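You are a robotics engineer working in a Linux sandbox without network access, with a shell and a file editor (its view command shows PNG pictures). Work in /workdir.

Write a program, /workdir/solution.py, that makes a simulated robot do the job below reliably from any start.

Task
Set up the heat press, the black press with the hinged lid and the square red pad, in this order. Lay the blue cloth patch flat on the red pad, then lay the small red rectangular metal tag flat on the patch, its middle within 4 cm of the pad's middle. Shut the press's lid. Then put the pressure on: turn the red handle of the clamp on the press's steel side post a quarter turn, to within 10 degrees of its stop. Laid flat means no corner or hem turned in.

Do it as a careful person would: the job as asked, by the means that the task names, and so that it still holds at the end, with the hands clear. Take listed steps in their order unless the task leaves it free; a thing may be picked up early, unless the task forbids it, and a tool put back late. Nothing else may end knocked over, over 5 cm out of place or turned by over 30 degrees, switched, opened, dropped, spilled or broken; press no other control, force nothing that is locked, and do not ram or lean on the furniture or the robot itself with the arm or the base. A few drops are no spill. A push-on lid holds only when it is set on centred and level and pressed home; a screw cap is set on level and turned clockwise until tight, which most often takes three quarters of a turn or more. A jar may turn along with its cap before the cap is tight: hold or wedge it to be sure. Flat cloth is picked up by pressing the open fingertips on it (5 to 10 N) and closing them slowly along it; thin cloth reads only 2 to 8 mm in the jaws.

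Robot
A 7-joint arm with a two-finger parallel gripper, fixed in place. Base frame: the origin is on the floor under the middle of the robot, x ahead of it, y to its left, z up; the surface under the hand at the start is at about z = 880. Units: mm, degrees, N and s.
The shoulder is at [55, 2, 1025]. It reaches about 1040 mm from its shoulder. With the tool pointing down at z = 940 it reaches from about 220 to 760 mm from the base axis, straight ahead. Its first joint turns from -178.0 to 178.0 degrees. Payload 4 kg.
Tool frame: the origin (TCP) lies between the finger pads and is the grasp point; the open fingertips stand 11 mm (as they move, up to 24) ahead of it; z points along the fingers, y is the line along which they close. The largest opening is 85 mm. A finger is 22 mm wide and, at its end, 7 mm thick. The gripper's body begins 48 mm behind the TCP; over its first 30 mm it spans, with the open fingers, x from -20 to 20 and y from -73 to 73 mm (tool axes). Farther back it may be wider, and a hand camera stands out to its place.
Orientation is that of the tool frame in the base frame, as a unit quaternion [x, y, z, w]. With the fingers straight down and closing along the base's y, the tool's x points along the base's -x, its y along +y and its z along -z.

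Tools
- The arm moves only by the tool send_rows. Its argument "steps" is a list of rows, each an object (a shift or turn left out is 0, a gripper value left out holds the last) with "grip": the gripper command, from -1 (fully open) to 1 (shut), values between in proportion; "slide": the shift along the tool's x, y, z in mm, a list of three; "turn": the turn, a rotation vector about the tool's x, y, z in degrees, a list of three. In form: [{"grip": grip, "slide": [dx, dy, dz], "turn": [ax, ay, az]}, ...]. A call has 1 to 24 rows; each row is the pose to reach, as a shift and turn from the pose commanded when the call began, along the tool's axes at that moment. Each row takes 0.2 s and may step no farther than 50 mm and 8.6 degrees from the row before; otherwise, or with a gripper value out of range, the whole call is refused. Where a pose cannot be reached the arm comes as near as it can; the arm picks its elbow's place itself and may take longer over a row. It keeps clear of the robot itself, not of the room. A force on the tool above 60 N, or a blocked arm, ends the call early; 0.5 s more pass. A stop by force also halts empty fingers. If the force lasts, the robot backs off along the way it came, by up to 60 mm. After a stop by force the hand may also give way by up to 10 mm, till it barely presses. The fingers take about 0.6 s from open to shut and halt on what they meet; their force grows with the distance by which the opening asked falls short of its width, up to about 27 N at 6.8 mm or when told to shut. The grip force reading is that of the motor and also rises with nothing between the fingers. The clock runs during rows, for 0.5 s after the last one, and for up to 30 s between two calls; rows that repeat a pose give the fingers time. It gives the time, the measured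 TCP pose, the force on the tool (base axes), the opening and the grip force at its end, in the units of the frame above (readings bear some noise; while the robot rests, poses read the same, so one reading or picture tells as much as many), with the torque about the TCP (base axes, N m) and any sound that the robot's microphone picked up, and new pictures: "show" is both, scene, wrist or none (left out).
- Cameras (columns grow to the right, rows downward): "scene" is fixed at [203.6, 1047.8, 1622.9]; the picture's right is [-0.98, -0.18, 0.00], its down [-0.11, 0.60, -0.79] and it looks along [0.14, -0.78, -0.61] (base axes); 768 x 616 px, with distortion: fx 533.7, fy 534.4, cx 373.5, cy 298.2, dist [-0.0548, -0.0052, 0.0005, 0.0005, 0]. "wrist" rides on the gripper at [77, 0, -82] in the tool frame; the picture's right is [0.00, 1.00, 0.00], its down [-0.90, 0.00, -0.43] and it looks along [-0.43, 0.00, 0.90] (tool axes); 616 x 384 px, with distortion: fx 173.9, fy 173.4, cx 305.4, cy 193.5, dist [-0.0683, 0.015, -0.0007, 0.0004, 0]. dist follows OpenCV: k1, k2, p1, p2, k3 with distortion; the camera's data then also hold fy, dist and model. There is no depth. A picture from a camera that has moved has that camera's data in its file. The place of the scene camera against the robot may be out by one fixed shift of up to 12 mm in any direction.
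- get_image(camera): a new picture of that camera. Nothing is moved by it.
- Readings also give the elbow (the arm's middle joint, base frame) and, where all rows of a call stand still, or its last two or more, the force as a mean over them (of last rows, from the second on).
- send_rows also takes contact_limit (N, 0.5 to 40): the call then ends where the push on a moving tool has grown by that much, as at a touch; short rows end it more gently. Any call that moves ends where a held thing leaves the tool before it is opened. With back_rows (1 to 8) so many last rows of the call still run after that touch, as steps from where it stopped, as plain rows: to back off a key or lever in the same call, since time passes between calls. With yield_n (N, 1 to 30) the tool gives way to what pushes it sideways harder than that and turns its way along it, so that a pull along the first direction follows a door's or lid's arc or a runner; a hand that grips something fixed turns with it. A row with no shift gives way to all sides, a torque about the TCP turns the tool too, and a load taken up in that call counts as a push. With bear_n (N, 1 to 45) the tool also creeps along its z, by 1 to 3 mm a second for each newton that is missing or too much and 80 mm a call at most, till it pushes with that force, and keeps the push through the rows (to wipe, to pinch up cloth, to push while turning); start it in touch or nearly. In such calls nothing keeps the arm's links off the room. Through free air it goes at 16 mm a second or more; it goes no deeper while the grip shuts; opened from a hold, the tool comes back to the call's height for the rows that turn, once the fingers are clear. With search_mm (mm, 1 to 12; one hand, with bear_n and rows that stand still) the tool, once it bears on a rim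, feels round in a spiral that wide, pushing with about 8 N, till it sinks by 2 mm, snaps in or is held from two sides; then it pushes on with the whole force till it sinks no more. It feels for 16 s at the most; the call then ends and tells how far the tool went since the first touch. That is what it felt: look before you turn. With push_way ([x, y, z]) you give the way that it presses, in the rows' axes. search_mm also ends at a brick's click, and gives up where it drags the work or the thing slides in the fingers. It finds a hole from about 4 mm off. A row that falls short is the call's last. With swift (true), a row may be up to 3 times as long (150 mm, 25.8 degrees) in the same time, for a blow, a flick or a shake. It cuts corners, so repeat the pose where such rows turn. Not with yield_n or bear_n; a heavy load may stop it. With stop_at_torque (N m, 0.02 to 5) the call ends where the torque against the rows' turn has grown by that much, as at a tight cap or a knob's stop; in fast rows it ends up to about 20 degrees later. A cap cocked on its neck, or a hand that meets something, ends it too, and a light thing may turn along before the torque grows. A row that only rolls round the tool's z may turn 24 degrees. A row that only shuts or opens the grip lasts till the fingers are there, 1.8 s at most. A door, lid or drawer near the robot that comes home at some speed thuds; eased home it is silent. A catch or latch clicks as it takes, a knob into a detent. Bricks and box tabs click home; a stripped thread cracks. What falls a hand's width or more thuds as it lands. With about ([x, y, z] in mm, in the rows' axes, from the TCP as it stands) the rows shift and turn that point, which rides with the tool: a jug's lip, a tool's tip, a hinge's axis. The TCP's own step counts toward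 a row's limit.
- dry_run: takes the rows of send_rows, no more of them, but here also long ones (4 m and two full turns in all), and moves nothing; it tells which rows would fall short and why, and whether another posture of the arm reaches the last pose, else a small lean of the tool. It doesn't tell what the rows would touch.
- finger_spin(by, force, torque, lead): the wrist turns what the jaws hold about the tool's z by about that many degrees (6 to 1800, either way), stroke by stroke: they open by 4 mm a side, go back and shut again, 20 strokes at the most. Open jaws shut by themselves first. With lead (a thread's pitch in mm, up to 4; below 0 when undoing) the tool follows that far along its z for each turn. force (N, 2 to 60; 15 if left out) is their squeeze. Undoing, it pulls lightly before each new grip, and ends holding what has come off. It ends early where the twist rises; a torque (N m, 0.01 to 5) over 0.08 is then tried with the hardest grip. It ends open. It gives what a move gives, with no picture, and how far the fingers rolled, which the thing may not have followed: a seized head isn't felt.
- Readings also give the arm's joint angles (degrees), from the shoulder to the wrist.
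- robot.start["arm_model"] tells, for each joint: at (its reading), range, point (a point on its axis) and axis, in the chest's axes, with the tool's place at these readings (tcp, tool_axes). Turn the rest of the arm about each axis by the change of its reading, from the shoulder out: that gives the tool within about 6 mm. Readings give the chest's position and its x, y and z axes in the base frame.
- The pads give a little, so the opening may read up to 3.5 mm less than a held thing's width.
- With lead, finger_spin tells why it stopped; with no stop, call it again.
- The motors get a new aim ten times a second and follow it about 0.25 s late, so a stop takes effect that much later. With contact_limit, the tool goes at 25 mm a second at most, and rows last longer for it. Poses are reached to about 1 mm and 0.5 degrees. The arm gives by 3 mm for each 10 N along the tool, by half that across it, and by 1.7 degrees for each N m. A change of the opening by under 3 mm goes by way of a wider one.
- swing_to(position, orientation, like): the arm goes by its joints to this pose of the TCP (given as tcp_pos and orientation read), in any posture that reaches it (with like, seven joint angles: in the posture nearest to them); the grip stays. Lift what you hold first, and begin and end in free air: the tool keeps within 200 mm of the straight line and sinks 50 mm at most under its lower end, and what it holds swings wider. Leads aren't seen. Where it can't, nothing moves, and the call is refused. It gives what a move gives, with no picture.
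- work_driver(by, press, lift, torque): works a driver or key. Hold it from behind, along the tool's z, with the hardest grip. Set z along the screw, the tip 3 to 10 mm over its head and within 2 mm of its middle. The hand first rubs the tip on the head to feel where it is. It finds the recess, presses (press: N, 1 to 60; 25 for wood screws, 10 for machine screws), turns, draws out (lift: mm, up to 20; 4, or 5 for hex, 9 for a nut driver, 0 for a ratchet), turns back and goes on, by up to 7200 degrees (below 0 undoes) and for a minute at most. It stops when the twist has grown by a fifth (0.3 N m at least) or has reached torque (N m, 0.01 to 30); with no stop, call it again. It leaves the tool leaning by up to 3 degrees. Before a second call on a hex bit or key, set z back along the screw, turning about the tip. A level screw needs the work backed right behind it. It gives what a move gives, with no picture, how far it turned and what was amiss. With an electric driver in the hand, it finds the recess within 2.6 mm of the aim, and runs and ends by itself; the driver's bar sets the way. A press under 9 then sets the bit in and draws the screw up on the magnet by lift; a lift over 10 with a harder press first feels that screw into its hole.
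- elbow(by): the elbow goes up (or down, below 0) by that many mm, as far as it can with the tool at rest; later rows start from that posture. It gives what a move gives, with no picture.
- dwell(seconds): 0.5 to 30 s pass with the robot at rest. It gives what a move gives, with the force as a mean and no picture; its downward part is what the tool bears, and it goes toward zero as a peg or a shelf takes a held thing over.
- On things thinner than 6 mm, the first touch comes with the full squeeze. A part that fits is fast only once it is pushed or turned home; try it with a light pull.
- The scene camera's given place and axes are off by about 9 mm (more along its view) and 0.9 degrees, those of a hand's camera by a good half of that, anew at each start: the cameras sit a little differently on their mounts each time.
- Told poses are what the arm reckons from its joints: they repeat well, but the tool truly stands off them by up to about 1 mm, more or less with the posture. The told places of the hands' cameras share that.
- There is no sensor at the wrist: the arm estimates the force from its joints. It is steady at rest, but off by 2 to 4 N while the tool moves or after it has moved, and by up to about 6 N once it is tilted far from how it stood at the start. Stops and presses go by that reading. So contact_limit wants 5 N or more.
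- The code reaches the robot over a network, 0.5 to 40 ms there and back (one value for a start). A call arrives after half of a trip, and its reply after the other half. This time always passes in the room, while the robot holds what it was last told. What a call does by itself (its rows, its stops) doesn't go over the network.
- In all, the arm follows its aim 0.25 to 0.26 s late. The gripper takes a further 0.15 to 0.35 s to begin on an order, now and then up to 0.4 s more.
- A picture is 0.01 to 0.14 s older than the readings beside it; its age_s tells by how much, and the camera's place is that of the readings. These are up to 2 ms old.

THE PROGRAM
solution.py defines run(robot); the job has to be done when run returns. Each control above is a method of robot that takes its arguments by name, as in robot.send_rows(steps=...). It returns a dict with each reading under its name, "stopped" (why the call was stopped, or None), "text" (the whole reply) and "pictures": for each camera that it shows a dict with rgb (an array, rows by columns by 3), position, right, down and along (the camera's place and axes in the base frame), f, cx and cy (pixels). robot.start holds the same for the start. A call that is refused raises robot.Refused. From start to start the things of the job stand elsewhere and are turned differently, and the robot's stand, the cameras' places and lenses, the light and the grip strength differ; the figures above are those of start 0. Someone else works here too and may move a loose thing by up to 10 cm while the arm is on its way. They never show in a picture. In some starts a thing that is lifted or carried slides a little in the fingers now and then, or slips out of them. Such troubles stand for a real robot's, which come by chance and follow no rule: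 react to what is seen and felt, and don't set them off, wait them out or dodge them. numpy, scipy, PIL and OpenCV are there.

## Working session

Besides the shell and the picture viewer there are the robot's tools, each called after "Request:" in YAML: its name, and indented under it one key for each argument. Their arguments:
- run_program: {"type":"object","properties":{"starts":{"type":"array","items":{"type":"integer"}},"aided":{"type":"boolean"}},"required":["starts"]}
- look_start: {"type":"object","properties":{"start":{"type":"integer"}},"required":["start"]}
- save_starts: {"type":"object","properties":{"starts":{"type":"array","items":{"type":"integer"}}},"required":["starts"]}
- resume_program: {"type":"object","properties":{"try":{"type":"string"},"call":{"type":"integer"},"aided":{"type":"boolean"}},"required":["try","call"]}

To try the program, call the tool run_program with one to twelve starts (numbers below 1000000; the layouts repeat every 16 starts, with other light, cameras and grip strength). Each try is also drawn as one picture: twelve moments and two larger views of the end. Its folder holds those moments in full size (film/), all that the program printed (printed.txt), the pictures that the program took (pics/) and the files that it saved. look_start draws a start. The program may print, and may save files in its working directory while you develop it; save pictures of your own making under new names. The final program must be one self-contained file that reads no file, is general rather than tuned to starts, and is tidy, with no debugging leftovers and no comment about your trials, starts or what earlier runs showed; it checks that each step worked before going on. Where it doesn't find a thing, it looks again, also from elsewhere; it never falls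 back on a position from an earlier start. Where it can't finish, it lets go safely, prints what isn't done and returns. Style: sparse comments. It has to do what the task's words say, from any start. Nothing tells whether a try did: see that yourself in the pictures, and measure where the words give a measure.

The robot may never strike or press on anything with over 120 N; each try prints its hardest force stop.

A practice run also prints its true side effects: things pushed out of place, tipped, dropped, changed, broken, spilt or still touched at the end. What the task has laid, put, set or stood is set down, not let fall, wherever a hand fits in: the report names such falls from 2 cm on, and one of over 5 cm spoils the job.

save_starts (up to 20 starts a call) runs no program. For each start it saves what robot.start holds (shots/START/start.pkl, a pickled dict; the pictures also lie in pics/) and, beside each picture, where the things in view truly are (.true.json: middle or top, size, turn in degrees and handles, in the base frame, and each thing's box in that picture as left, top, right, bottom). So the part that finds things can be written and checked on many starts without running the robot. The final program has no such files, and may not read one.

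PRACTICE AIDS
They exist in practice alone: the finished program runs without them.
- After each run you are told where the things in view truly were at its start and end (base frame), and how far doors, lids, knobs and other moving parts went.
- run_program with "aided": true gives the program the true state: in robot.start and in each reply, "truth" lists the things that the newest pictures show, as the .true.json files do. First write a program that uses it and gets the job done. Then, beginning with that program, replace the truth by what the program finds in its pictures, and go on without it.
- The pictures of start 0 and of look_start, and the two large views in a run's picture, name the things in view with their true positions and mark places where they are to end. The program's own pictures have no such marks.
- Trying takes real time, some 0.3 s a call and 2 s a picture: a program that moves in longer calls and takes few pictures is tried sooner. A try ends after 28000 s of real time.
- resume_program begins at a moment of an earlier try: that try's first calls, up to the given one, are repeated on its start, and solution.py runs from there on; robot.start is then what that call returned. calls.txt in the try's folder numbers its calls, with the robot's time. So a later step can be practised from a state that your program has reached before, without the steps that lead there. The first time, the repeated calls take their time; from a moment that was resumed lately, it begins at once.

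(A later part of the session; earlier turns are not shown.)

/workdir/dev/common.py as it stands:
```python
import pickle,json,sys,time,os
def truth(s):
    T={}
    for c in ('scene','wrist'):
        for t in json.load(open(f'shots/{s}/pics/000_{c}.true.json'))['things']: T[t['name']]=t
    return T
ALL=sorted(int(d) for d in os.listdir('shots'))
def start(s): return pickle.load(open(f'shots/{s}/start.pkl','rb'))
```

```bash
cd /workdir && cat src/d_job.py
```

```text
# The job

Grasp = namedtuple('Grasp', 'pose opening span lean offset')

HOME = pose((-200, -55, 200), 90)
SURVEY = [pose((-135, -55, 150), 90, (10, 0)), pose((-135, 0, 115), 0, (28, 0)), pose((-135, 55, 150), -90, (10, 0))]
OVER_PAD = pose((-50, -52, 80), 90, (15, 0))
OVER_LID = pose((-150, -52, 140), 90, (15, 0))
PINCH, HEM = 30.0, 7.0
PATCH_THICK, ON_PAD, SET_DOWN = 5.0, 2.0, 2.5


def tip_at(point, heading, lean, tip):
    """The pose that puts a point of the hand (tool frame) at a point of the room."""
    goal = pose(point, heading, lean)
    return shifted(goal, -tool_axes(goal) @ tip)


def backed(goal, distance):
    return shifted(goal, -distance * tool_axes(goal)[:, 2])


def lid_pose(angle):
    return backed(pose(HINGE + turn('y', angle) @ BAR, 90, (20 + 25 * angle / LID_OPEN, 0)), 3)


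def clamp_pose(angle):
    return pose(clamp_grip(angle) + 6 * UP, 90 - angle)


class Job:
    def __init__(self, robot):
        self.robot, self.mount = robot, np.zeros(6)
        self.arm = Arm(robot, Frame((0, 0, robot.start['tcp_pos'][2] - 249 - BENCH), 0.0))
        self.views = [View(picture, name == 'wrist') for name, picture in robot.start['pictures'].items()]
        self.flat_patch, self.missed = None, []

    @property
    def frame(self):
        return self.arm.frame

    @property
    def room(self):
        return self.arm.room

    def look(self, camera='wrist'):
        picture = self.robot.get_image(camera=camera)['pictures'][camera]
        view = View(picture, True, self.mount) if camera == 'wrist' else View(picture, False)
        if view.on_hand and self.room:
            self.room.learn(view, self.frame)
        self.views.append(view)
        return view

    def go(self, goal, opening=None):
        """Travels with an empty hand; after a touch it backs off and tries once more."""
        for _ in range(2):
            if self.arm.travel(goal, opening):
                return
            self.arm.line(backed(self.arm.pose, 30), step=10, contact_limit=20)
        raise Unfinished('the way was blocked')

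    def look_from(self, goal, opening=None):
        self.go(goal, opening)
        return self.look()

    def look_at(self, point, z, height=150.0):
        """A picture from above a point, from the safest pose near at hand that has it in view."""
        here, choices = self.arm.pose, []
        for heading, back, aside, lean in product(range(0, 360, 30), (35, 85), (0, 50, 100), (0, 15, 30)):
            place = point - back * way(heading) - (aside, 0)
            outward = way(bearing(place - self.room.shoulder[:2]))
            goal = self.arm.unwound(pose((*place, z + height), heading, lean * outward))
            u, v, depth = (np.append(point, z) - goal[:3]) @ tool_axes(goal) - (77, 0, -82)
            if -0.42 < u / depth < 0.15:
                choices.append((goal, abs(goal[3] - here[3]) / 60 + abs(v) / 40 + lean / 30))
        goals, prices = map(np.array, zip(*choices))
        return self.look_from(goals[np.argmin(prices + self.room.risk(goals, self.arm.opening))])

    def sweep(self):
        """Pictures of the bench on both sides of the press."""
        yield self.look('scene')
        for v in (120, 260, 400, -60, -200, -340):
            goal = pose((-210, v, 170), 90 * np.sign(v), (0, 20 * v / 400))
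            if self.room.risk(goal, self.arm.opening)[0] < 10:
                yield self.look_from(goal)

    def find_press(self):
        arm, pad_z = self.arm, self.frame.origin[2]
        frame, start = spot_press(self.views, pad_z), arm.pose
        for side in (40, -40):
            if frame is None:
                place = 310 * way(bearing(start[:2]) + side)
                arm.line(pose((*place, start[2] + 80), start[3] + side), contact_limit=15)
                frame = spot_press([self.look(), self.look('scene')], pad_z)
        if frame is None:
            raise Unfinished('the press was not found')
        arm.frame = frame
        start = arm.pose
        if start[0] > -160:
            arm.line(pose((HOME[0], start[1], HOME[2]), start[3], start[4:]))
        arm.swing(HOME)
        for shift in (0, -25, 25):
            arm.frame = spot_press([self.look()], pad_z) or arm.frame
            arm.room = Room(self.frame.from_base(arm.shoulder))
            views = [self.look_from(shifted(goal, (-abs(shift), shift, 0))) for goal in SURVEY[::-1]]
            frame = fit_press(views, self.frame)
            if frame and max(clamp_shows(views, frame, 0, 6)) > 0.7:
                break
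        else:
            raise Unfinished('the press could not be measured')
        arm.frame, self.mount = frame, views[0].mount
        arm.room = Room(frame.from_base(arm.shoulder))
        for view in self.views:
            if view.on_hand:
                view.mount = self.mount
                arm.room.learn(view, frame)
        check_frame(self)  #D

    # The patch

    def patch_on_bench(self):
        """Finds the patch on the bench and takes a close look at it."""
        for view in chain(self.views[::-1][:6], self.sweep()):
            rough = see_patch(view, self.frame, (0, 0), 700, BENCH, 2.0)
            for _ in range(2):
                if rough is not None:
                    patch = see_patch(self.look_at(rough.middle, BENCH, 110), self.frame, rough.middle, 190, BENCH)
                    if patch is not None and length(patch.middle - rough.middle) < 30:
                        return patch
                    rough = patch
        raise Unfinished('the blue patch was not found')

    def lies_flat(self, patch):
        print('  patch', patch.middle.round(1), patch.area, patch.diagonals, 'ref', self.flat_patch.area, self.flat_patch.diagonals)  #D
        return (patch.area > 0.95 * self.flat_patch.area and (patch.diagonals > self.flat_patch.diagonals - 6).all()
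                and length(patch.middle) < 38 and np.abs(patch.outline).max() < PAD_HALF - 2)

    def pinch_pose(self, patch):
        """Fingertips on the cloth just inside an edge, closing square to it."""
        choices = []
        for inward in patch.yaw + np.arange(0, 360, 90):
            offsets = patch.outline - patch.middle
            depth = -(offsets[np.abs(offsets @ way(inward + 90)) < 11] @ way(inward)).min()
            place = patch.middle - (depth - HEM - PINCH / 2) * way(inward)
            goal = self.arm.unwound(pose((*place, patch.z + 3 + tip_length(PINCH)), inward + 90))
            risk = self.room.risk([shifted(goal, 15 * UP), shifted(goal, 75 * UP)], PINCH).sum()
            choices.append((risk + abs(wrap(inward)) / 15, goal))
        return min(choices, key=lambda choice: choice[0])[1]

    def reach_patch(self, patch):
        """Brings the fingertips just over the cloth, following it if it is moved. None if it is lost."""
        for _ in range(4):
            goal = self.pinch_pose(patch)
            view = self.look_from(shifted(goal, 75 * UP), PINCH)
            planned, patch = patch, see_patch(view, self.frame, patch.middle, 150, patch.z)
            if patch is None:
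                return None
            if length(patch.middle - planned.middle) < 6:
                self.arm.line(shifted(goal, 10 * UP), contact_limit=15 if over_press(goal, 70) else None)
                return goal if still_there(self.look(), self.frame, patch, is_blue) else None
        return None

    def pick_patch(self, patch):
        arm, goal = self.arm, self.reach_patch(patch)
        if goal is None or not arm.touch_down(shifted(goal, -12 * UP), 6):
            return False
        print('  touch', (arm.pose - goal).round(1))  #D
        arm.jaws(PINCH, PINCH, *np.linspace(PINCH, 0, 10), 0, 0, bear_n=7)
        here = arm.pose
        lean = (25 * over_press(here), 0)
        arm.line(pose(here[:3] + (*(25 * way(here[3] - 90)), 90), here[3], lean), step=15)
        return arm.opening > 1.2

    def lay_patch(self, patch):
        """Hangs the patch over the pad and draws it backwards while sinking, so that it unrolls."""
        arm = self.arm
        path = [tip_at((u, 0, z), 90, (lean, 0), (0, 0, 24)) for u, z, lean in
                ((-18, 100, 25), (24, 65, 30), (6, 40, 20), (-19, 19, 4))]
        if self.pick_patch(patch):
            arm.load = [(0, 0, 45, 30), (0, 0, 65, 30)]
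            laid = arm.travel(path[0], step=26) and arm.line(path[1]) and arm.line(*path[2:], step=5)
            if not laid and arm.opening > 1.2:
                self.lower_load()
        self.let_go(70)

    # The tag

    def find_tag(self):
        """Finds the tag on the bench, or else on the pad, and takes a close look at it."""
        for view in chain(self.views[::-1][:2], self.sweep()):
            for rough in spot_tags(view, self.frame)[:3]:
                if length(rough - self.room.shoulder[:2]) < 950 and not self.hides(view, rough):
                    close = self.look_at(rough, BENCH)
                    tag = see_tag(close, self.frame, rough, 130, BENCH)
                    if tag is not None:
                        return tag, close
        for view in map(self.look_from, SURVEY):
            tag = see_tag(view, self.frame, (0, 0), 110, ON_PAD)
            if tag is not None:
                return tag, view
        raise Unfinished('the red tag was not found')

    def hides(self, view, point):
        """Whether the press, whose pad, switch and handle are red too, is in the line of sight."""
        eye, point = self.frame.from_base(view.camera()[0]), np.append(point, BENCH)
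        ray = point + np.linspace(0, 1, 200)[:, None] * (eye - point)
        return (box_distance(ray, BODY_BOXES).min() < 2
                or box_distance(ray - POST, CLAMP_BOXES).min() < (5 if view.on_hand else 30))

    def setting_pose(self, grasp, spot):
        """The cheapest pose that sets the held tag down level at a spot, and its price."""
        goals = np.array([self.arm.unwound(tip_at(spot, heading, grasp.lean * way(heading), grasp.offset))
                          for heading in range(0, 360, 15)])
        prices = np.abs(goals[:, 3] - grasp.pose[3]) / 90
        for height in (15, 45):
            prices += self.room.risk(shifted(goals, height * UP), grasp.opening)
        return goals[prices.argmin()], prices.min()

    def plan_grasp(self, tag, view, spot):
        """The hand leans about its closing line, so that a corner of each finger reaches down beside the tag."""
        points = grid(tag.middle, 80, tag.z, 1.0)
        rgb, seen = view.sample(self.frame.to_base(points))
        offsets = points[..., :2] - tag.middle
        on_tag = (np.abs(offsets @ turn('z', tag.yaw)[:2, :2]) < (TAG_LENGTH / 2 + 3, TAG_WIDTH / 2 + 3)).all(-1)
        clutter = ndimage.binary_opening(seen & ~is_wood(rgb) & ~on_tag, iterations=2) & (tag.z == BENCH)
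        choices = []
        for quarter, lean, side, gap in product(range(4), (14, 19, 24, 29, 35), (1, -1), (7, 4)):
            heading, span = tag.yaw + 90 * quarter, (TAG_WIDTH, TAG_LENGTH)[quarter % 2]
            for shift in (0,) if quarter % 2 else (0, -10, 10):
                corner = np.array([-8 * side, 0, tip_length(span)])
                place = np.append(tag.middle + shift * way(heading), tag.z + 1)
                goal = self.arm.unwound(tip_at(place, heading, lean * side * way(heading), corner))
                along, across = (offsets @ way(heading) - shift) * side, np.abs(offsets @ way(heading + 90))
                under = (along > -9) & (along < 21) & (across > span / 2) & (across < span / 2 + gap + 11)
                repeats = sum(length(goal[:3] - old[:3]) < 6 and abs(goal[3] - old[3]) < 20 for old in self.missed)
                price = (self.room.risk([shifted(goal, 12 * UP), backed(goal, 85)], span + 2 * gap).sum() + 8 * repeats
                         + (clutter & under).sum() / 6 + (lean / 14) ** 2 + quarter % 2 + abs(shift) / 8 + 4 / gap)
                offset = (np.append(tag.middle, tag.z + 1) - goal[:3]) @ tool_axes(goal)
                choices.append((price, Grasp(goal, span + 2 * gap, span, lean * side, offset)))
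        choices = sorted(choices, key=lambda choice: choice[0])[:24]
        price, grasp = min(choices, key=lambda choice: choice[0] + self.setting_pose(choice[1], spot)[1])
        print('  grasp', round(price, 1), round(self.setting_pose(grasp, spot)[1], 1), grasp.pose.round(), grasp.lean, grasp.opening, self.room.gaps(grasp.pose[None], grasp.opening))  #D
        if self.room.gaps(grasp.pose[None], grasp.opening)[1][0] < -15:
            raise Unfinished('the red tag is out of reach')
        return grasp

    def reach_tag(self, tag, view, spot):
        """Brings the open fingers just over the tag, following it if it is moved. None if it is lost."""
        arm = self.arm
        for _ in range(4):
            grasp = self.plan_grasp(tag, view, spot)
            view = self.look_from(backed(grasp.pose, 85), grasp.opening)
            planned, tag = tag, see_tag(view, self.frame, tag.middle, 115, tag.z)
            if tag is None:
                return None
            check_tag(self, tag)  #D
            turned = wrap(tag.yaw - planned.yaw, 180)
            if length(tag.middle - planned.middle) < 6 and abs(turned) < 6:
                heading = grasp.pose[3] + turned
                goal = tip_at((*tag.middle, tag.z + 1), heading, grasp.lean * way(heading), grasp.offset)
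                path = [backed(shifted(goal, 9 * UP), distance) for distance in (45, 15, 0)]
                tight = self.room.gaps(np.array(path), grasp.opening)[0].min() < 10
                if not arm.line(*path[1:], step=15, contact_limit=12 if tight else None):
                    self.missed.append(goal)
                    return None
                return grasp._replace(pose=goal) if still_there(self.look(), self.frame, tag, is_red) else None
        return None

    def pick_tag(self, tag, view, spot):
        arm, grasp = self.arm, self.reach_tag(tag, view, spot)
        if grasp is None:
            return None
        if arm.touch_down(shifted(grasp.pose, -12 * UP)):
            print('  touch', (arm.pose - grasp.pose).round(1))  #D
            if grasp.span == TAG_WIDTH and tag.z == BENCH:
                arm.rise(-1.5)
            arm.jaws(grasp.span + 2, grasp.span - 5, grasp.span - 12)
            felt = (arm.pose[2] - grasp.pose[2]) * UP
            if self.holds(grasp.span) and arm.rise(32) and self.holds(grasp.span):
                return grasp._replace(offset=grasp.offset - felt @ tool_axes(grasp.pose))
        self.missed.append(grasp.pose)
        return None

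    def holds(self, width):
        return abs(self.arm.opening - width + 1) < 4

    def move_tag(self, tag, view, spot):
        """Picks the tag up and sets it down at a spot. Tells whether it got as far as the press."""
        arm, grasp = self.arm, self.pick_tag(tag, view, spot)
        if grasp is not None:
            goal = self.setting_pose(grasp, spot)[0]
            arm.load = [(*(grasp.offset - (0, 0, 12)), 26)]
            if arm.travel(shifted(goal, 20 * UP), step=24, low=True) and arm.line(shifted(goal, 8 * UP), step=10):
                arm.touch_down(goal)
                print('  touch', (arm.pose - goal).round(1))  #D
            elif self.holds(grasp.span):
                self.lower_load()
        arrived = grasp is not None and over_press(arm.pose)
        self.let_go(min(max(arm.opening + 12, 42), 74))
        return arrived

    def fetch_tag(self, spot):
        for _ in range(12):
            if self.move_tag(*self.find_tag(), spot):
                return
            self.arm.line(backed(self.arm.pose, 40), contact_limit=15)
            self.look()
        raise Unfinished('the red tag could not be picked up')

    @staticmethod
    def lies_on(tag, patch):
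        hull = cv2.convexHull(patch.outline)
        return length(tag.middle) < 33 and all(cv2.pointPolygonTest(hull, tuple(c), True) > 2 for c in tag.outline)

    def load_pad(self):
        """Looks at the pad and mends whatever is amiss, until patch and tag lie right."""
        self.flat_patch, spot = self.patch_on_bench(), None
        self.lay_patch(self.flat_patch)
        for _ in range(30):
            view = self.look_from(OVER_PAD)
            patch, tag = see_patch(view, self.frame, (0, 0), 105, 0.0), see_tag(view, self.frame, (0, 0), 110, ON_PAD)
            flat = patch is not None and self.lies_flat(patch)
            if tag is None and flat:
                spot = np.append(patch.middle * max(0, 1 - 6 / length(patch.middle)), PATCH_THICK + SET_DOWN)
                self.fetch_tag(spot)
            elif tag is None:
                self.lay_patch(patch or self.patch_on_bench())
            elif patch is not None and not self.lies_on(tag, patch):
                self.move_tag(tag, view, spot)
            elif flat:
                return
            else:
                self.move_tag(tag, view, np.append(self.flat_patch.middle, BENCH + SET_DOWN))
        raise Unfinished('they would not lie right')

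    # The lid and the clamp

    def shut_lid(self):
        arm, room = self.arm, self.room
        for _ in range(3):
            self.go(backed(lid_pose(room.lid), 80), 42)
            if arm.line(lid_pose(room.lid), step=10, contact_limit=15):
                arm.jaws(0, 0)
            if self.holds(BAR_THICK):
                swing = np.arange(room.lid - 2, 7, -2)
                ease = np.arange(min(room.lid, 7), -1.6, -0.4)
                if arm.send([lid_pose(angle) for angle in swing]):
                    arm.send([lid_pose(angle) for angle in ease], contact_limit=9)
                bar = backed(arm.pose, -3)[:3] - HINGE
                room.lid = np.degrees(np.arctan2(bar[2], -bar[0]) - np.arctan2(BAR[2], -BAR[0]))
                print('  lid', room.lid)  #D
            self.let_go(36)
            if room.lid < 3 and not pad_shows(self.look_from(OVER_LID), self.frame):
                return
        raise Unfinished('the lid would not shut')

    def turn_clamp(self):
        arm, room = self.arm, self.room
        for attempt in range(5):
            view = self.look_from(shifted(clamp_pose(room.clamp), (80 + 25 * (attempt % 2)) * UP), 45)
            angle = see_clamp(view, self.frame)
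            print('  clamp', angle)  #D
            if angle is None:
                continue
            room.clamp = angle
            if angle > 85:
                return
            if arm.line(shifted(clamp_pose(angle), 55 * UP)) and arm.line(clamp_pose(angle), step=10, contact_limit=15):
                arm.jaws(0, 0)
            if self.holds(GRIP_THICK):
                arm.send([clamp_pose(step) for step in np.linspace(angle, 91, int((91 - angle) / 4) + 2)[1:]])
                room.clamp = 90 - arm.pose[3]
            self.let_go(45)
        raise Unfinished('the handle would not turn to its stop')

    def lower_load(self):
        here = self.arm.pose
        self.arm.line(shifted(here, (BENCH - here[2]) * UP), step=4, contact_limit=6)

    def let_go(self, opening):
        self.arm.load = ()
        self.arm.jaws(opening, opening, opening)
        self.arm.line(backed(self.arm.pose, 45), step=15)


def run(robot):
    job = Job(robot)
    steps = [('find the press', job.find_press), ('lay the patch and the tag', job.load_pad),
             ('shut the lid', job.shut_lid), ('turn the clamp', job.turn_clamp)]
    for index, (_, step) in enumerate(steps):
        try:
            step()
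        except (Unfinished, robot.Refused) as reason:
            if job.arm.load:
                job.lower_load()
            job.let_go(max(job.arm.opening, 45))
            print(f'Not done: {"; ".join(name for name, _ in steps[index:])} ({reason}).')
            return
    print('The press is set up.')
```

```bash
cd /workdir && cat src/b_vision.py && cat src/z_dev.py && cat dev/plan.py && cat dev/lg.sh && cat dev/build.py
```

```text
# Seeing

class View:
    """A picture with its camera. `mount` corrects the camera's place and turn, in its own axes."""

    def __init__(self, picture, on_hand, mount=np.zeros(6)):
        self.rgb = cv2.GaussianBlur(np.asarray(picture['rgb'], np.float32), (0, 0), 0.6)
        self.on_hand, self.mount = on_hand, mount
        self.told_place = np.array(picture['position'], float)
        self.told_axes = np.array([picture['right'], picture['down'], picture['along']], float)
        self.focal = np.array([picture['f'], picture.get('fy', picture['f'])])
        self.centre = np.array([picture['cx'], picture['cy']])
        self.dist = np.array(picture.get('dist', np.zeros(5)), float)

    def camera(self, mount=None):
        mount = self.mount if mount is None else mount
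        axes = Rotation.from_rotvec(mount[3:], degrees=True).as_matrix() @ self.told_axes
        return self.told_place + mount[:3] @ self.told_axes, axes

    def slopes(self, points):
        place, axes = self.camera()
        local = (points - place) @ axes.T
        return local[..., :2] / np.maximum(local[..., 2:], 1e-3)

    def sample(self, points):
        """Colours at a 2-D array of base-frame points, and which of them lie in the clear picture."""
        slopes = self.slopes(points)
        height, width = self.rgb.shape[:2]
        seen = length(slopes) < 1.25 * length(self.centre / self.focal)
        x, y = np.moveaxis(slopes * seen[..., None], -1, 0)
        k1, k2, p1, p2, k3 = self.dist
        r = x * x + y * y
        scale = 1 + r * (k1 + r * (k2 + r * k3))
        column = self.focal[0] * (x * scale + 2 * p1 * x * y + p2 * (r + 2 * x * x)) + self.centre[0]
        row = self.focal[1] * (y * scale + p1 * (r + 2 * y * y) + 2 * p2 * x * y) + self.centre[1]
        seen &= (column > 1) & (column < width - 2) & (row > 1) & (row < height - 2)
        rgb = cv2.remap(self.rgb, column.astype(np.float32), row.astype(np.float32), cv2.INTER_LINEAR)
        rgb *= seen[..., None]
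        if self.on_hand:
            seen &= (row < CLEAR_ROWS * height) | is_coloured(rgb)
        return rgb, seen


def redness(rgb):
    return rgb[..., 0] - 2 * rgb[..., 1] + rgb[..., 2]


def warmth(rgb):
    return rgb[..., 0] - rgb[..., 2]


def is_red(rgb):
    return redness(rgb) > 44


def is_blue(rgb):
    return (warmth(rgb) < -35) & (redness(rgb) > -25) & (rgb[..., 2] > 85)


def is_wood(rgb):
    return (warmth(rgb) > 27) & (rgb[..., 0] > 100) & (np.abs(redness(rgb) - 10) < 30)


def is_coloured(rgb):
    return is_red(rgb) | is_blue(rgb) | is_wood(rgb)


def clamp_grip(angle, radius=GRIP_RADIUS):
    return POST + np.multiply.outer(radius, [*way(-90 - angle), 0.0])


def clamp_shows(views, frame, angle, slack):
    """The best share of the clamp's handle that shows red at that angle, give or take `slack` mm."""
    line = clamp_grip(angle, np.linspace(56, 92, 10))
    points = frame.to_base(grid((0, 0), slack, 0, 3.0).reshape(-1, 1, 3) + line)
    return [is_red(view.sample(points)[0]).mean(1).max() for view in views]


def spot_press(views, pad_z):
    """A rough press frame from the red square and the red handle beside it, or None."""
    step, points = 6.0, grid((0, 0), 1002, pad_z, 6.0)
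    offsets = grid((0, 0), 180, 0, step)
    red = [np.float32(is_red(view.sample(points)[0])) for view in views]
    best = (0.0, None, None)
    for yaw in range(0, 90, 3):
        size = np.abs(offsets @ turn('z', yaw)).max(-1)
        inside, ring = size < PAD_HALF, (size > PAD_HALF + 8) & (size < PAD_HALF + 28)
        kernel = np.float32(inside / inside.sum() - ring / ring.sum())
        fits = np.array([cv2.filter2D(mask, -1, kernel) for mask in red]).clip(0)
        score = np.sqrt((fits ** 2).sum(0)) * (length(points[..., :2]) < 950)
        at = np.unravel_index(score.argmax(), score.shape)
        best = max(best, (score[at], points[at], yaw), key=lambda entry: entry[0])
    score, middle, yaw = best
    print('coarse score', round(score, 2))  #D
    if score < 0.6:
        return None
    frames = [Frame(middle, wrap(yaw + quarter)) for quarter in (0, 90, 180, 270)]
    print([(round(f.yaw), np.round(clamp_shows(views, f, 0, 24), 1).tolist()) for f in frames])  #D
    return max(frames, key=lambda frame: max(clamp_shows(views, frame, 0, 24))
               + 2 * np.cos(np.radians(frame.yaw - bearing(middle))))


def pad_edges(view, frame, span):
    """Camera slopes of points on the pad's outline, with their outward normals and heights."""
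    across = np.arange(-span, span + 0.1, 0.5)
    along = np.linspace(-1, 1, 15) * (PAD_HALF - 6 - span / 2)
    eye = frame.from_base(view.camera()[0])
    found = []
    for side in (0, 90, 180, 270):
        normal, tangent = np.array([*way(side), 0]), np.array([*way(side + 90), 0])
        z = -PAD_THICK if eye @ normal > PAD_HALF else 0.0
        points = frame.to_base(along[:, None, None] * tangent + (PAD_HALF + across)[:, None] * normal + z * UP)
        rgb, seen = view.sample(points)
        for line, colours, valid in zip(points, rgb, seen):
            level = redness(colours)
            if not is_red(colours[:4]).all():
                continue
            off = np.flatnonzero(level < 0.4 * level[:4].mean())
            if len(off) and 4 < off[0] < len(across) - 5 and valid[:off[0] + 5].all():
                half = level[max(off[0] - 8, 0)] / 2
                edge = np.flatnonzero(level[:off[0] + 5] > half)[-1]
                found.append((*view.slopes(line[edge:edge + 2].mean(0)), *normal[:2], z))
    return np.array(found).reshape(-1, 5)


def fit_press(views, frame):
    """Fits the press frame and the hand camera's mount to the pad's outline. None if it fits badly."""
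    guess = np.array([*frame.origin, frame.yaw, *views[0].mount])
    fit = guess.copy()

    def misfit(values, edges):
        trial, errors = Frame(values[:3], values[3]), []
        for view, edge in zip(views, edges):
            place, axes = view.camera(values[4:])
            eye = trial.from_base(place)
            rays = np.column_stack([edge[:, :2], np.ones(len(edge))]) @ axes @ trial.axes
            hits = eye + rays * ((edge[:, 4] - eye[2]) / rays[:, 2])[:, None]
            errors.append((hits[:, :2] * edge[:, 2:4]).sum(1) - PAD_HALF)
        return np.concatenate(errors)

    def cost(values, edges, scale):
        errors = misfit(values, edges) / scale
        prior = np.array([(values[2] - guess[2]) / 2, *values[4:7] / 4, *values[7:] / 0.4])
        return np.concatenate([np.sign(errors) * np.sqrt(np.log1p(errors ** 2)), prior])

    for span, scale in ((40, 5.0), (18, 2.0), (9, 1.0)):
        edges = [pad_edges(view, frame, span) for view in views]
        if sum(map(len, edges)) < 60:
            return None
        fit = least_squares(cost, fit, args=(edges, scale)).x
        frame = Frame(fit[:3], fit[3])
        for view in views:
            view.mount = fit[4:]
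        print('fit', fit.round(2), [len(e) for e in edges], np.percentile(np.abs(misfit(fit, edges)), [50, 75, 90]).round(2))  #D
    return frame if np.median(np.abs(misfit(fit, edges))) < 1.2 else None


Patch = namedtuple('Patch', 'middle yaw outline area diagonals z')
Tag = namedtuple('Tag', 'middle yaw outline z')


def outlines(mask, points):
    """The outlines (in mm) of a mask's blobs."""
    mask = cv2.morphologyEx(np.uint8(mask), cv2.MORPH_OPEN, np.ones((3, 3)))
    contours, _ = cv2.findContours(mask, cv2.RETR_EXTERNAL, cv2.CHAIN_APPROX_NONE)
    return [np.float32(points[c[:, 0, 1], c[:, 0, 0], :2]) for c in contours if len(c) > 20]


def middle_of(outline):
    moments = cv2.moments(outline)
    return np.array([moments['m10'], moments['m01']]) / max(moments['m00'], 1e-6)


def corners_of(outline):
    """The largest four-cornered figure within an outline."""
    corners = cv2.boxPoints(cv2.minAreaRect(outline))
    for index in range(12):
        side = corners[(index + 1) % 4] - corners[(index - 1) % 4]
        outward = np.array([side[1], -side[0]])
        outward *= np.sign(outward @ (corners[index % 4] - corners.mean(0)))
        corners[index % 4] = outline[np.argmax(outline @ outward)]
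    return corners


def over_press(points, margin=0.0):
    low, high = np.array(BODY_BOXES[0])[:, :2]
    return ((points[..., :2] > low - margin) & (points[..., :2] < high + margin)).all(-1)


def see_patch(view, frame, middle, half, z, step=0.5):
    """The largest blue blob of a cloth's size that lies at height z, or None."""
    points = grid(middle, half, z + 2.5, step)
    rgb, _ = view.sample(frame.to_base(points))
    blue = is_blue(rgb)
    if blue.any():
        cloth = np.median(rgb[blue], axis=0)
        rim = ndimage.binary_dilation(blue, iterations=int(6 / step) + 1)
        around = np.median(rgb[rim & ~blue], axis=0)
        blue = rim & (warmth(rgb) < (warmth(cloth) + max(warmth(around), 0)) / 2)
    blobs = [blob for blob in outlines(blue, points) if 1200 < cv2.contourArea(blob) < 16000]
    if not blobs:
        return None
    outline = max(blobs, key=cv2.contourArea)
    corners = corners_of(outline)
    return Patch(middle_of(outline), cv2.minAreaRect(outline)[2], outline, cv2.contourArea(outline),
                 np.sort(length(corners[:2] - corners[2:])), z)


def spot_tags(view, frame):
    """The middles of red blobs on the bench that might be the tag, the likeliest first."""
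    points, found = grid((0, 0), 800, BENCH + TAG_THICK, 2.0), []
    rgb, _ = view.sample(frame.to_base(points))
    for outline in outlines(is_red(rgb), points):
        middle, size, _ = cv2.minAreaRect(outline)
        error = np.abs(np.sort(size) - (TAG_WIDTH, TAG_LENGTH)).max()
        around = rgb[length(points[..., :2] - middle) < 45]
        if error < 16 and (is_wood(around) | (around.min(-1) > 150)).mean() > 0.3:
            found.append((error, middle))
    return [np.array(middle) for _, middle in sorted(found)]


def tag_fit(rgb, step):
    """How well a tag along the first axis fits at each point: red inside, with an edge all along each side."""
    ends, flanks, strip = np.round(np.array([TAG_LENGTH, TAG_WIDTH, 5]) / 2 / step).astype(int)
    fit = np.float32(ndimage.uniform_filter(np.float32(is_red(rgb)), (2 * ends - 3, 2 * flanks - 3)) > 0.93)
    smooth = cv2.blur(rgb, (2 * strip - 1, 2 * strip - 1))
    for axis, offset, width in ((0, ends, flanks), (1, flanks, ends)):
        contrast = length(np.roll(smooth, strip, axis) - np.roll(smooth, -strip, axis))
        strength, share = (ndimage.uniform_filter1d(np.float32(values), int(1.6 * width) | 1, axis=1 - axis)
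                           for values in (np.sqrt(contrast), contrast > 15))
        side = strength * (share > 0.85)
        fit *= np.roll(side, offset, axis) * np.roll(side, -offset, axis)
    return np.sqrt(fit)


def see_tag(view, frame, middle, reach, z):
    """The tag, if it lies at height z within reach of a point, else None."""
    yaw = 0.0
    for reach, step, turns in ((reach, 1.25, range(0, 180, 5)), (4, 0.5, range(-4, 5))):
        offsets, fits = grid((0, 0), reach + 36, 0, step), []
        for angle in yaw + np.array(turns):
            points = offsets @ turn('z', angle).T + (*middle, z + TAG_THICK)
            fit = tag_fit(view.sample(frame.to_base(points))[0], step) * (np.abs(offsets) <= reach).all(-1)
            at = np.unravel_index(fit.argmax(), fit.shape)
            fits.append((fit[at], angle, points[at][:2]))
        score, yaw, middle = max(fits, key=lambda entry: entry[0])
        print('  tagfit', round(score), yaw, middle.round(1))  #D
        if score < 24:
            return None
    return Tag(middle, yaw, cv2.boxPoints((tuple(middle), (TAG_LENGTH, TAG_WIDTH), float(yaw))), z)


def still_there(view, frame, thing, has_colour):
    spots = thing.middle + np.multiply.outer(np.linspace(0.2, 0.7, 6), thing.outline - thing.middle)
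    rgb, seen = view.sample(frame.to_base(np.insert(spots, 2, thing.z + 2, axis=-1)))
    print('  still', has_colour(rgb).sum(), seen.sum(), seen.size)  #D
    return has_colour(rgb).sum() > 0.8 * seen.sum()


def see_clamp(view, frame):
    """How far the clamp's handle is turned, from a picture taken above it, or None."""
    angles = np.arange(-25.0, 116.0)
    points = np.array([clamp_grip(angle, np.linspace(58, 92, 12)) for angle in angles])
    red = is_red(view.sample(frame.to_base(points))[0]).mean(1) > 0.8
    return np.median(angles[red]) if 6 < red.sum() < 25 else None


def pad_shows(view, frame):
    rgb, _ = view.sample(frame.to_base(grid((0, 0), PAD_HALF - 15, 0, 4.0)))
    return (is_red(rgb) | is_blue(rgb)).mean() > 0.08




# ---- dev hooks
import builtins as _b, traceback as _tb, time as _time
_log = open('log.txt', 'w')
_T = {}
_F = [None]
def print(*a):
    _b.print(*a, file=_log); _log.flush()
    if a and str(a[0]).startswith(('Not done', 'The press', 'SUM', 'Traceback')): _b.print(*a)
np.set_printoptions(precision=1, suppress=True, linewidth=200)
def _truth(r):
    for t in r.get('truth', []) or []: _T[t['name']] = t
def _state():
    out = []
    if 'heat press pad' not in _T: return ''
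    p = _T['heat press pad']; f = Frame(p['top'], p['yaw'] + 90)
    t = _T.get('red aluminium tag'); c = _T.get('blue cloth patch')
    if c: out.append(f"C{f.from_base(c['centre']).astype(int).tolist()}{c['lies_open']}")
    if t: out.append(f"T{f.from_base(t['centre']).astype(int).tolist()}y{t['yaw']-f.yaw:.0f}t{t['tilt']}")
    for k, n in (('L', 'heat press lid'), ('K', 'heat press clamp lever')):
        if n in _T: out.append(f"{k}{_T[n]['now']}")
    return ' '.join(out).replace(', ', ',')
class _Proxy:
    def __init__(s, r): s._r = r; s.n = 0; s.start = r.start; s.Refused = r.Refused; s.prev = ''; _truth(r.start)
    def __getattr__(s, name):
        fn = getattr(s._r, name)
        def call(**kw):
            r = fn(**kw); s.n += 1; _truth(r); st = _state(); ch = st if st != s.prev else ''; s.prev = st
            if name == 'get_image': print(f"[{s.n}] pic {kw['camera']}", ch); return r
            extra = [l[:110] for l in r['text'].split('\n') if not l.startswith(('joints allow', 'stopped', 'mean force', 't:', 'tcp_pos', 'orientation', 'wrist_force', 'moment', 'opening', 'grip_force', 'joint angles', 'elbow', 'chest', 'truth'))]
            o = {k: v for k, v in kw.items() if k in ('contact_limit', 'bear_n')}
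            print(f"[{s.n}] {name[:5]}{len(kw.get('steps', []))} {o or ''} t={r['t']:.0f} p={np.round(r['tcp_pos']).astype(int)} F={np.round(r['wrist_force']).astype(int)} o={r['opening']} q={np.round(r['joint angles']).astype(int)} {str(r['stopped'] or '')[:50]} {extra or ''} {ch}")
            return r
        return call
def check_frame(job):
    if 'heat press pad' in _T:
        p = _T['heat press pad']; print('SUM frame err', (job.frame.origin - p['top']).round(1), round(wrap(job.frame.yaw - p['yaw'] - 90), 2), 'mount', job.mount.round(1))
def check_tag(job, tag):
    if 'red aluminium tag' in _T:
        t = _T['red aluminium tag']; print('SUM tag err', (job.frame.to_base([*tag.middle, tag.z + 1]) - t['centre']).round(1), round(wrap(tag.yaw + job.frame.yaw - t['yaw'], 180), 1))
_run = run
_Job = Job
class Job(_Job):
    def __init__(s, r): _F[0] = s; super().__init__(r)
def run(robot):
    t = _time.process_time()
    try: _run(_Proxy(robot))
    except Exception: print(_tb.format_exc())
    print('SUM end', _state(), 'cpu', round(_time.process_time() - t))
    if _F[0].room: cv2.imwrite('room.png', np.uint8(_F[0].room.to_machines.clip(0, 60) * 3 + 70 * _F[0].room.bare)[::-1, ::-1])
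exec(open('dev/common.py').read()+''.join(l for n in ('a_head','b_vision','c_motion','d_job') for l in open(f'src/{n}.py') if '#D' not in l))
np.set_printoptions(precision=1, suppress=True, linewidth=200)
class FakeRobot:
    def __init__(s,st): s.start=st
class Wood:
    on_hand=True
    def sample(s,p): return np.ones(p.shape)*np.float32([200,160,120]), np.ones(p.shape[:-1],bool)
def job_for(layout, run):
    job=Job(FakeRobot(start(layout))); p=truth(layout)['heat press pad']; job.arm.frame=Frame(p['top'],p['yaw']+90)
    room=job.arm.room=Room(job.frame.from_base(job.arm.shoulder))
    im=cv2.imread(f'runs/{run}/room.png',0)[::-1,::-1].astype(float)
    machines=(im==0); room.to_machines=ndimage.distance_transform_edt(~machines)*room.STEP
    return job
def mk(u,v,yaw,z=BENCH): return Tag(np.array([u,v],float),yaw,None,z)
#!/bin/bash
# lg.sh run from-pattern n
sed -n "/$2/,\$p" /workdir/runs/$1/log.txt | grep -v '^  tagfit' | sed 's/q=\[[^]]*\]//; s/  */ /g; s/ L70.0 K0.0//; s/stopped in row \([0-9]*\): the force on the tool.\{0,12\}/STOP\1/; s/contact_limit/cl/' | cut -c1-170 | head -${3:-60}
import sys,re
parts=[open(f'/workdir/src/{n}.py').read() for n in ('a_head','b_vision','c_motion','d_job')]
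s=''.join(parts)
if sys.argv[1]=='final': s=''.join(l for l in s.splitlines(True) if not l.rstrip().endswith('#D'))
else:
    s+=open('/workdir/src/z_dev.py').read()
    for extra in sys.argv[2:]: s+=open(extra).read()
compile(s,'solution.py','exec'); open('/workdir/solution.py','w').write(s); print(len(s.splitlines()),'lines')
```

```bash
cd /workdir; cat dev/h_relay.py; cat dev/h_drop.py; ls runs | tail -40
```

```text
_pob = Job.patch_on_bench
def _first(s):
    if s.flat_patch is None:
        s.flat_patch = Patch(np.array([-211., 167]), 0, None, 10300, np.array([134., 145]), BENCH); s.pinches = 1
        Job.lay_patch, keep = (lambda s, p: setattr(Job, 'lay_patch', keep)), Job.lay_patch
        return s.flat_patch
    return _pob(s)
Job.patch_on_bench = _first
def _stop(s, spot): raise Unfinished('test over')
Job.fetch_tag = _stop
def _fp(job):
    arm = job.arm; p = _T['heat press pad']; arm.frame = Frame(p['top'], p['yaw'] + 90); job.mount = np.array(MOUNT)
    arm.room = Room(arm.frame.from_base(arm.shoulder)); job.views = []; job.look(); job.look_from(SURVEY[0])
Job.find_press = _fp

# ---- forced drops
_send = Arm.send
_left = {'tag': TAGDROPS, 'cloth': CLOTHDROPS}
def _dropping(s, poses, opening=None, contact_limit=None):
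    kind = 'tag' if len(s.load) == 1 else 'cloth' if s.load else None
    if kind and _left[kind] and len(poses) > 6 and not contact_limit:
        rng = np.random.default_rng(int(np.asarray(s.robot.start['pictures']['scene']['rgb']).sum()) + _left[kind])
        _left[kind] -= 1
        edge = int(np.argmax(over_press(poses)))
        cut = int(np.clip(edge + rng.integers(-3, 3) if kind == 'tag' else rng.integers(2, len(poses)), 1, len(poses) - 1))
        print('SUM drop', kind, poses[cut].round())
        _send(s, poses[:max(cut - 1, 1)], opening)
        _send(s, poses[cut - 1:cut + 2], s.opening + 14)
        s.jaws(0 if kind == 'cloth' else s.opening - 12)
        s.jaws(0 if kind == 'cloth' else s.opening - 12)
        print('SUM fell', _state())
        return False
    return _send(s, poses, opening, contact_limit)
Arm.send = _dropping
005_start6
005_start8
006_start0
006_start12
006_start15
007_start12
008_start12
011_start2
011_start5
012_start2
012_start5
012_start6
013_start0
013_start13
013_start14
013_start15
013_start2
013_start8
014_start1
014_start10
014_start11
014_start12
014_start3
014_start4
014_start7
014_start9
015_start16
015_start19
015_start21
015_start24
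015_start27
015_start29
016_start29
017_start29
018_start29
019_start17
019_start22
019_start25
019_start30
019_start31
```

```bash
cd /workdir && dev/lg.sh 019_start30 'SUM fell' 100
```

```text
SUM fell [-16. 63. 50. 140. 11. -9.] C[-6,0,3]1.0 T[-19,66,4]y-130t6
[42] send_3 t=73 p=[519 343 999] F=[ 0 -1 1] o=56.0 
[43] send_3 t=74 p=[ 512 351 1042] F=[ 0 -2 -2] o=56.0 
travel [-50. -52. 80. 90. 15. 0.] 8 gap,spare [31, 95]
[44] send_8 t=76 p=[ 484 228 1030] F=[ 0 -2 0] o=56.0 
[45] pic wrist 
 patch [-3.2 -2.9] 10149.25 [135.9 147.1] ref 10417.75154876709 [135.2 145.9]
 grasp 3.7 0.5 [-17. 65. 24. 141. 15. -12.] -19 74.0 (array([18.]), array([114.9]))
travel [-38. 82. 104. 141. 15. -12.] 9 gap,spare [45, 80]
[46] send_9 t=79 p=[ 497 364 1052] F=[ 0 -2 1] o=74.0 
[47] pic wrist 
SUM tag err [ 2.2 -1.8 -4.1] 4.3
[48] send_6 t=82 p=[519 342 982] F=[ 0 -2 1] o=74.0 
[49] pic wrist 
 still 24 24 24
[50] send_11 {'cl': 5.0} t=84 p=[520 343 972] F=[ 1 -1 3] o=74.4 STOP9C[-6,0,3]1.0 T[-19,66,4]y-130t6 L69.9 K0.0
 touch [ 0.4 -0.1 -0.9 0.1 -0. -0. ]
[51] send_3 t=86 p=[519 342 977] F=[-2 -3 10] o=48.0 C[-3,5,3]1.0 T[-15,69,3]y-127t5 L69.9 K0.0
[52] send_3 t=88 p=[519 342 978] F=[-1 -1 0] o=60.4 C[-3,3,3]1.0 T[-15,71,4]y-128t6 L69.9 K0.0
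[53] send_3 t=89 p=[ 506 352 1014] F=[ 1 -1 0] o=60.4 
travel [-50. -52. 80. 90. 15. 0.] 9 gap,spare [31, 119]
[54] send_9 t=92 p=[ 486 228 1027] F=[ 0 -2 0] o=60.4 
[55] pic wrist 
 patch [-0.5 -0.4] 10155.0 [136.1 147.1] ref 10417.75154876709 [135.2 145.9]
 grasp 3.7 0.5 [-13. 69. 24. 144. 15. -11.] -19 74.0 (array([18.]), array([114.3]))
travel [-35. 86. 104. 144. 15. -11.] 9 gap,spare [44, 81]
[56] send_9 t=95 p=[ 500 366 1053] F=[ 0 -2 1] o=74.4 
[57] pic wrist 
SUM tag err [ 1.9 -1.7 -4.1] 5.3
[58] send_6 t=97 p=[524 348 981] F=[ 0 -1 0] o=74.4 
[59] pic wrist 
 still 24 24 24
[60] send_11 {'cl': 5.0} t=99 p=[524 348 971] F=[ 0 -1 2] o=74.4 STOP8C[-3,3,3]1.0 T[-15,71,4]y-128t6 L69.8 K0.0
 touch [ 0.4 -0.1 -1.1 0.1 0.1 -0.2]
[61] send_3 t=101 p=[524 348 977] F=[-1 -3 9] o=49.2 C[-1,8,3]1.0 T[-10,74,4]y-125t7 L69.8 K0.0
[62] send_3 t=104 p=[523 347 978] F=[-1 -1 0] o=62.0 C[-1,7,3]1.0 T[-9,75,4]y-124t7 L69.8 K0.0
[63] send_3 t=105 p=[ 510 356 1014] F=[ 0 -2 -1] o=62.0 
travel [-50. -52. 80. 90. 15. 0.] 10 gap,spare [31, 117]
[64] send_10 t=107 p=[ 486 227 1028] F=[0 0 1] o=62.0 
[65] pic wrist 
 patch [2.2 3.5] 10137.75 [136. 147.4] ref 10417.75154876709 [135.2 145.9]
 grasp 3.7 0.5 [ -7. 74. 24. 148. 16. -10.] -19 74.0 (array([18.]), array([113.6]))
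travel [-30. 89. 104. 148. 16. -10.] 10 gap,spare [43, 82]
[66] send_10 t=110 p=[ 504 370 1053] F=[-1 -1 0] o=74.0 
[67] pic wrist 
SUM tag err [ 1.7 -0.6 -4.1] 5.3
[68] send_6 t=113 p=[530 354 982] F=[ 1 -2 2] o=74.0 
[69] pic wrist 
 still 24 24 24
[70] send_11 {'cl': 5.0} t=115 p=[529 354 972] F=[ 0 -2 3] o=74.0 STOP8
 touch [ 0.4 0.3 -0.8 0.1 -0.1 0.2]
[71] send_3 t=117 p=[530 354 977] F=[-2 -2 8] o=48.8 C[3,14,3]1.0 T[-3,82,4]y-124t9 L69.7 K0.0
[72] send_3 t=120 p=[529 353 977] F=[ 0 -2 0] o=61.2 C[2,11,3]1.0 T[-3,82,4]y-124t9 L69.7 K0.0
[73] send_3 t=121 p=[ 516 361 1014] F=[1 0 0] o=61.2 
travel [-50. -52. 80. 90. 15. 0.] 10 gap,spare [31, 116]
[74] send_10 t=123 p=[ 485 228 1028] F=[ 0 -1 1] o=61.2 
[75] pic wrist 
 patch [4.9 8.4] 10209.5 [136.3 146.9] ref 10417.75154876709 [135.2 145.9]
 grasp 3.7 0.5 [ -1. 81. 24. 145. 16. -11.] -19 74.0 (array([18.]), array([101.2]))
travel [-24. 96. 104. 145. 16. -11.] 9 gap,spare [41, 69]
[76] send_9 t=126 p=[ 511 376 1053] F=[ 1 -2 0] o=74.4 
[77] pic wrist 
SUM tag err [ 1. -0.3 -4.1] 6.3
 grasp 3.7 0.5 [ -1. 81. 24. 152. 17. -9.] -19 74.0 (array([18.]), array([111.8]))
travel [-25. 94. 104. 152. 17. -9.] 2 gap,spare [42, 76]
[78] send_2 t=128 p=[ 509 374 1053] F=[-1 -1 0] o=74.4 
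[79] pic wrist 
SUM tag err [ 1.1 -0.6 -4.1] 6.3
[80] send_6 t=130 p=[535 361 980] F=[ 0 -1 2] o=74.4 
[81] pic wrist 
 still 24 24 24
[82] send_10 {'cl': 5.0} t=132 p=[535 361 971] F=[-1 -2 2] o=74.4 STOP9C[2,11,3]1.0 T[-3,83,4]y-125t9 L69.7 K0.0
 touch [ 0.5 0. -1.4 -0.1 0.1 -0.1]
[83] send_3 t=134 p=[535 361 977] F=[ 0 -3 10] o=48.8 C[7,19,3]1.0 T[2,97,2]y-122t15 L69.6 K0.0
[84] send_3 t=136 p=[534 360 977] F=[ 0 -1 0] o=60.8 C[6,16,3]1.0 T[2,97,1]y-121t11 L69.6 K0.0
[85] send_3 t=138 p=[ 521 368 1013] F=[ 1 -1 0] o=60.8 C[6,16,3]1.0 T[2,97,1]y-122t11 L69.6 K0.0
travel [-50. -52. 80. 90. 15. 0.] 10 gap,spare [31, 112]
[86] send_10 t=140 p=[ 486 228 1028] F=[ 0 -1 1] o=61.2 
[87] pic wrist 
 patch [ 8. 14.8] 10547.875 [136.5 147.4] ref 10417.75154876709 [135.2 145.9]
[88] pic scene 
travel [-192. 402. 78. 90. 6. 14.] 14 gap,spare [48, 1]
[89] send_14 t=144 p=[ 340 681 1024] F=[ 0 -2 1] o=60.8 
[90] pic wrist 
travel [-210. 120. 170. 90. 0. 6.] 9 gap,spare [74, 18]
[91] send_9 t=148 p=[ 325 398 1119] F=[-1 -1 2] o=60.8 
[92] pic wrist 
travel [-210. 260. 170. 90. 0. 13.] 4 gap,spare [103, 55]
[93] send_4 t=149 p=[ 324 540 1118] F=[ 0 -2 2] o=61.2 
[94] pic wrist 
travel [-210. -60. 170. -90. 0. -3.] 27 gap,spare [95, 58]
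[95] send_24 t=155 p=[ 326 255 1117] F=[ 0 -1 0] o=60.8 
[96] send_3 t=156 p=[ 327 218 1119] F=[0 0 1] o=61.2 
[97] pic wrist 
travel [-210. -200. 170. -90. 0. -10.] 4 gap,spare [103, 86]
[98] send_4 t=158 p=[ 326 80 1119] F=[0 0 0] o=60.8 
[99] pic wrist 
travel [-210. -340. 170. -90. 0. -17.] 4 gap,spare [112, 87]
[100] send_4 t=159 p=[ 328 -61 1119] F=[ 1 -1 0] o=60.8 
[101] pic wrist 
```

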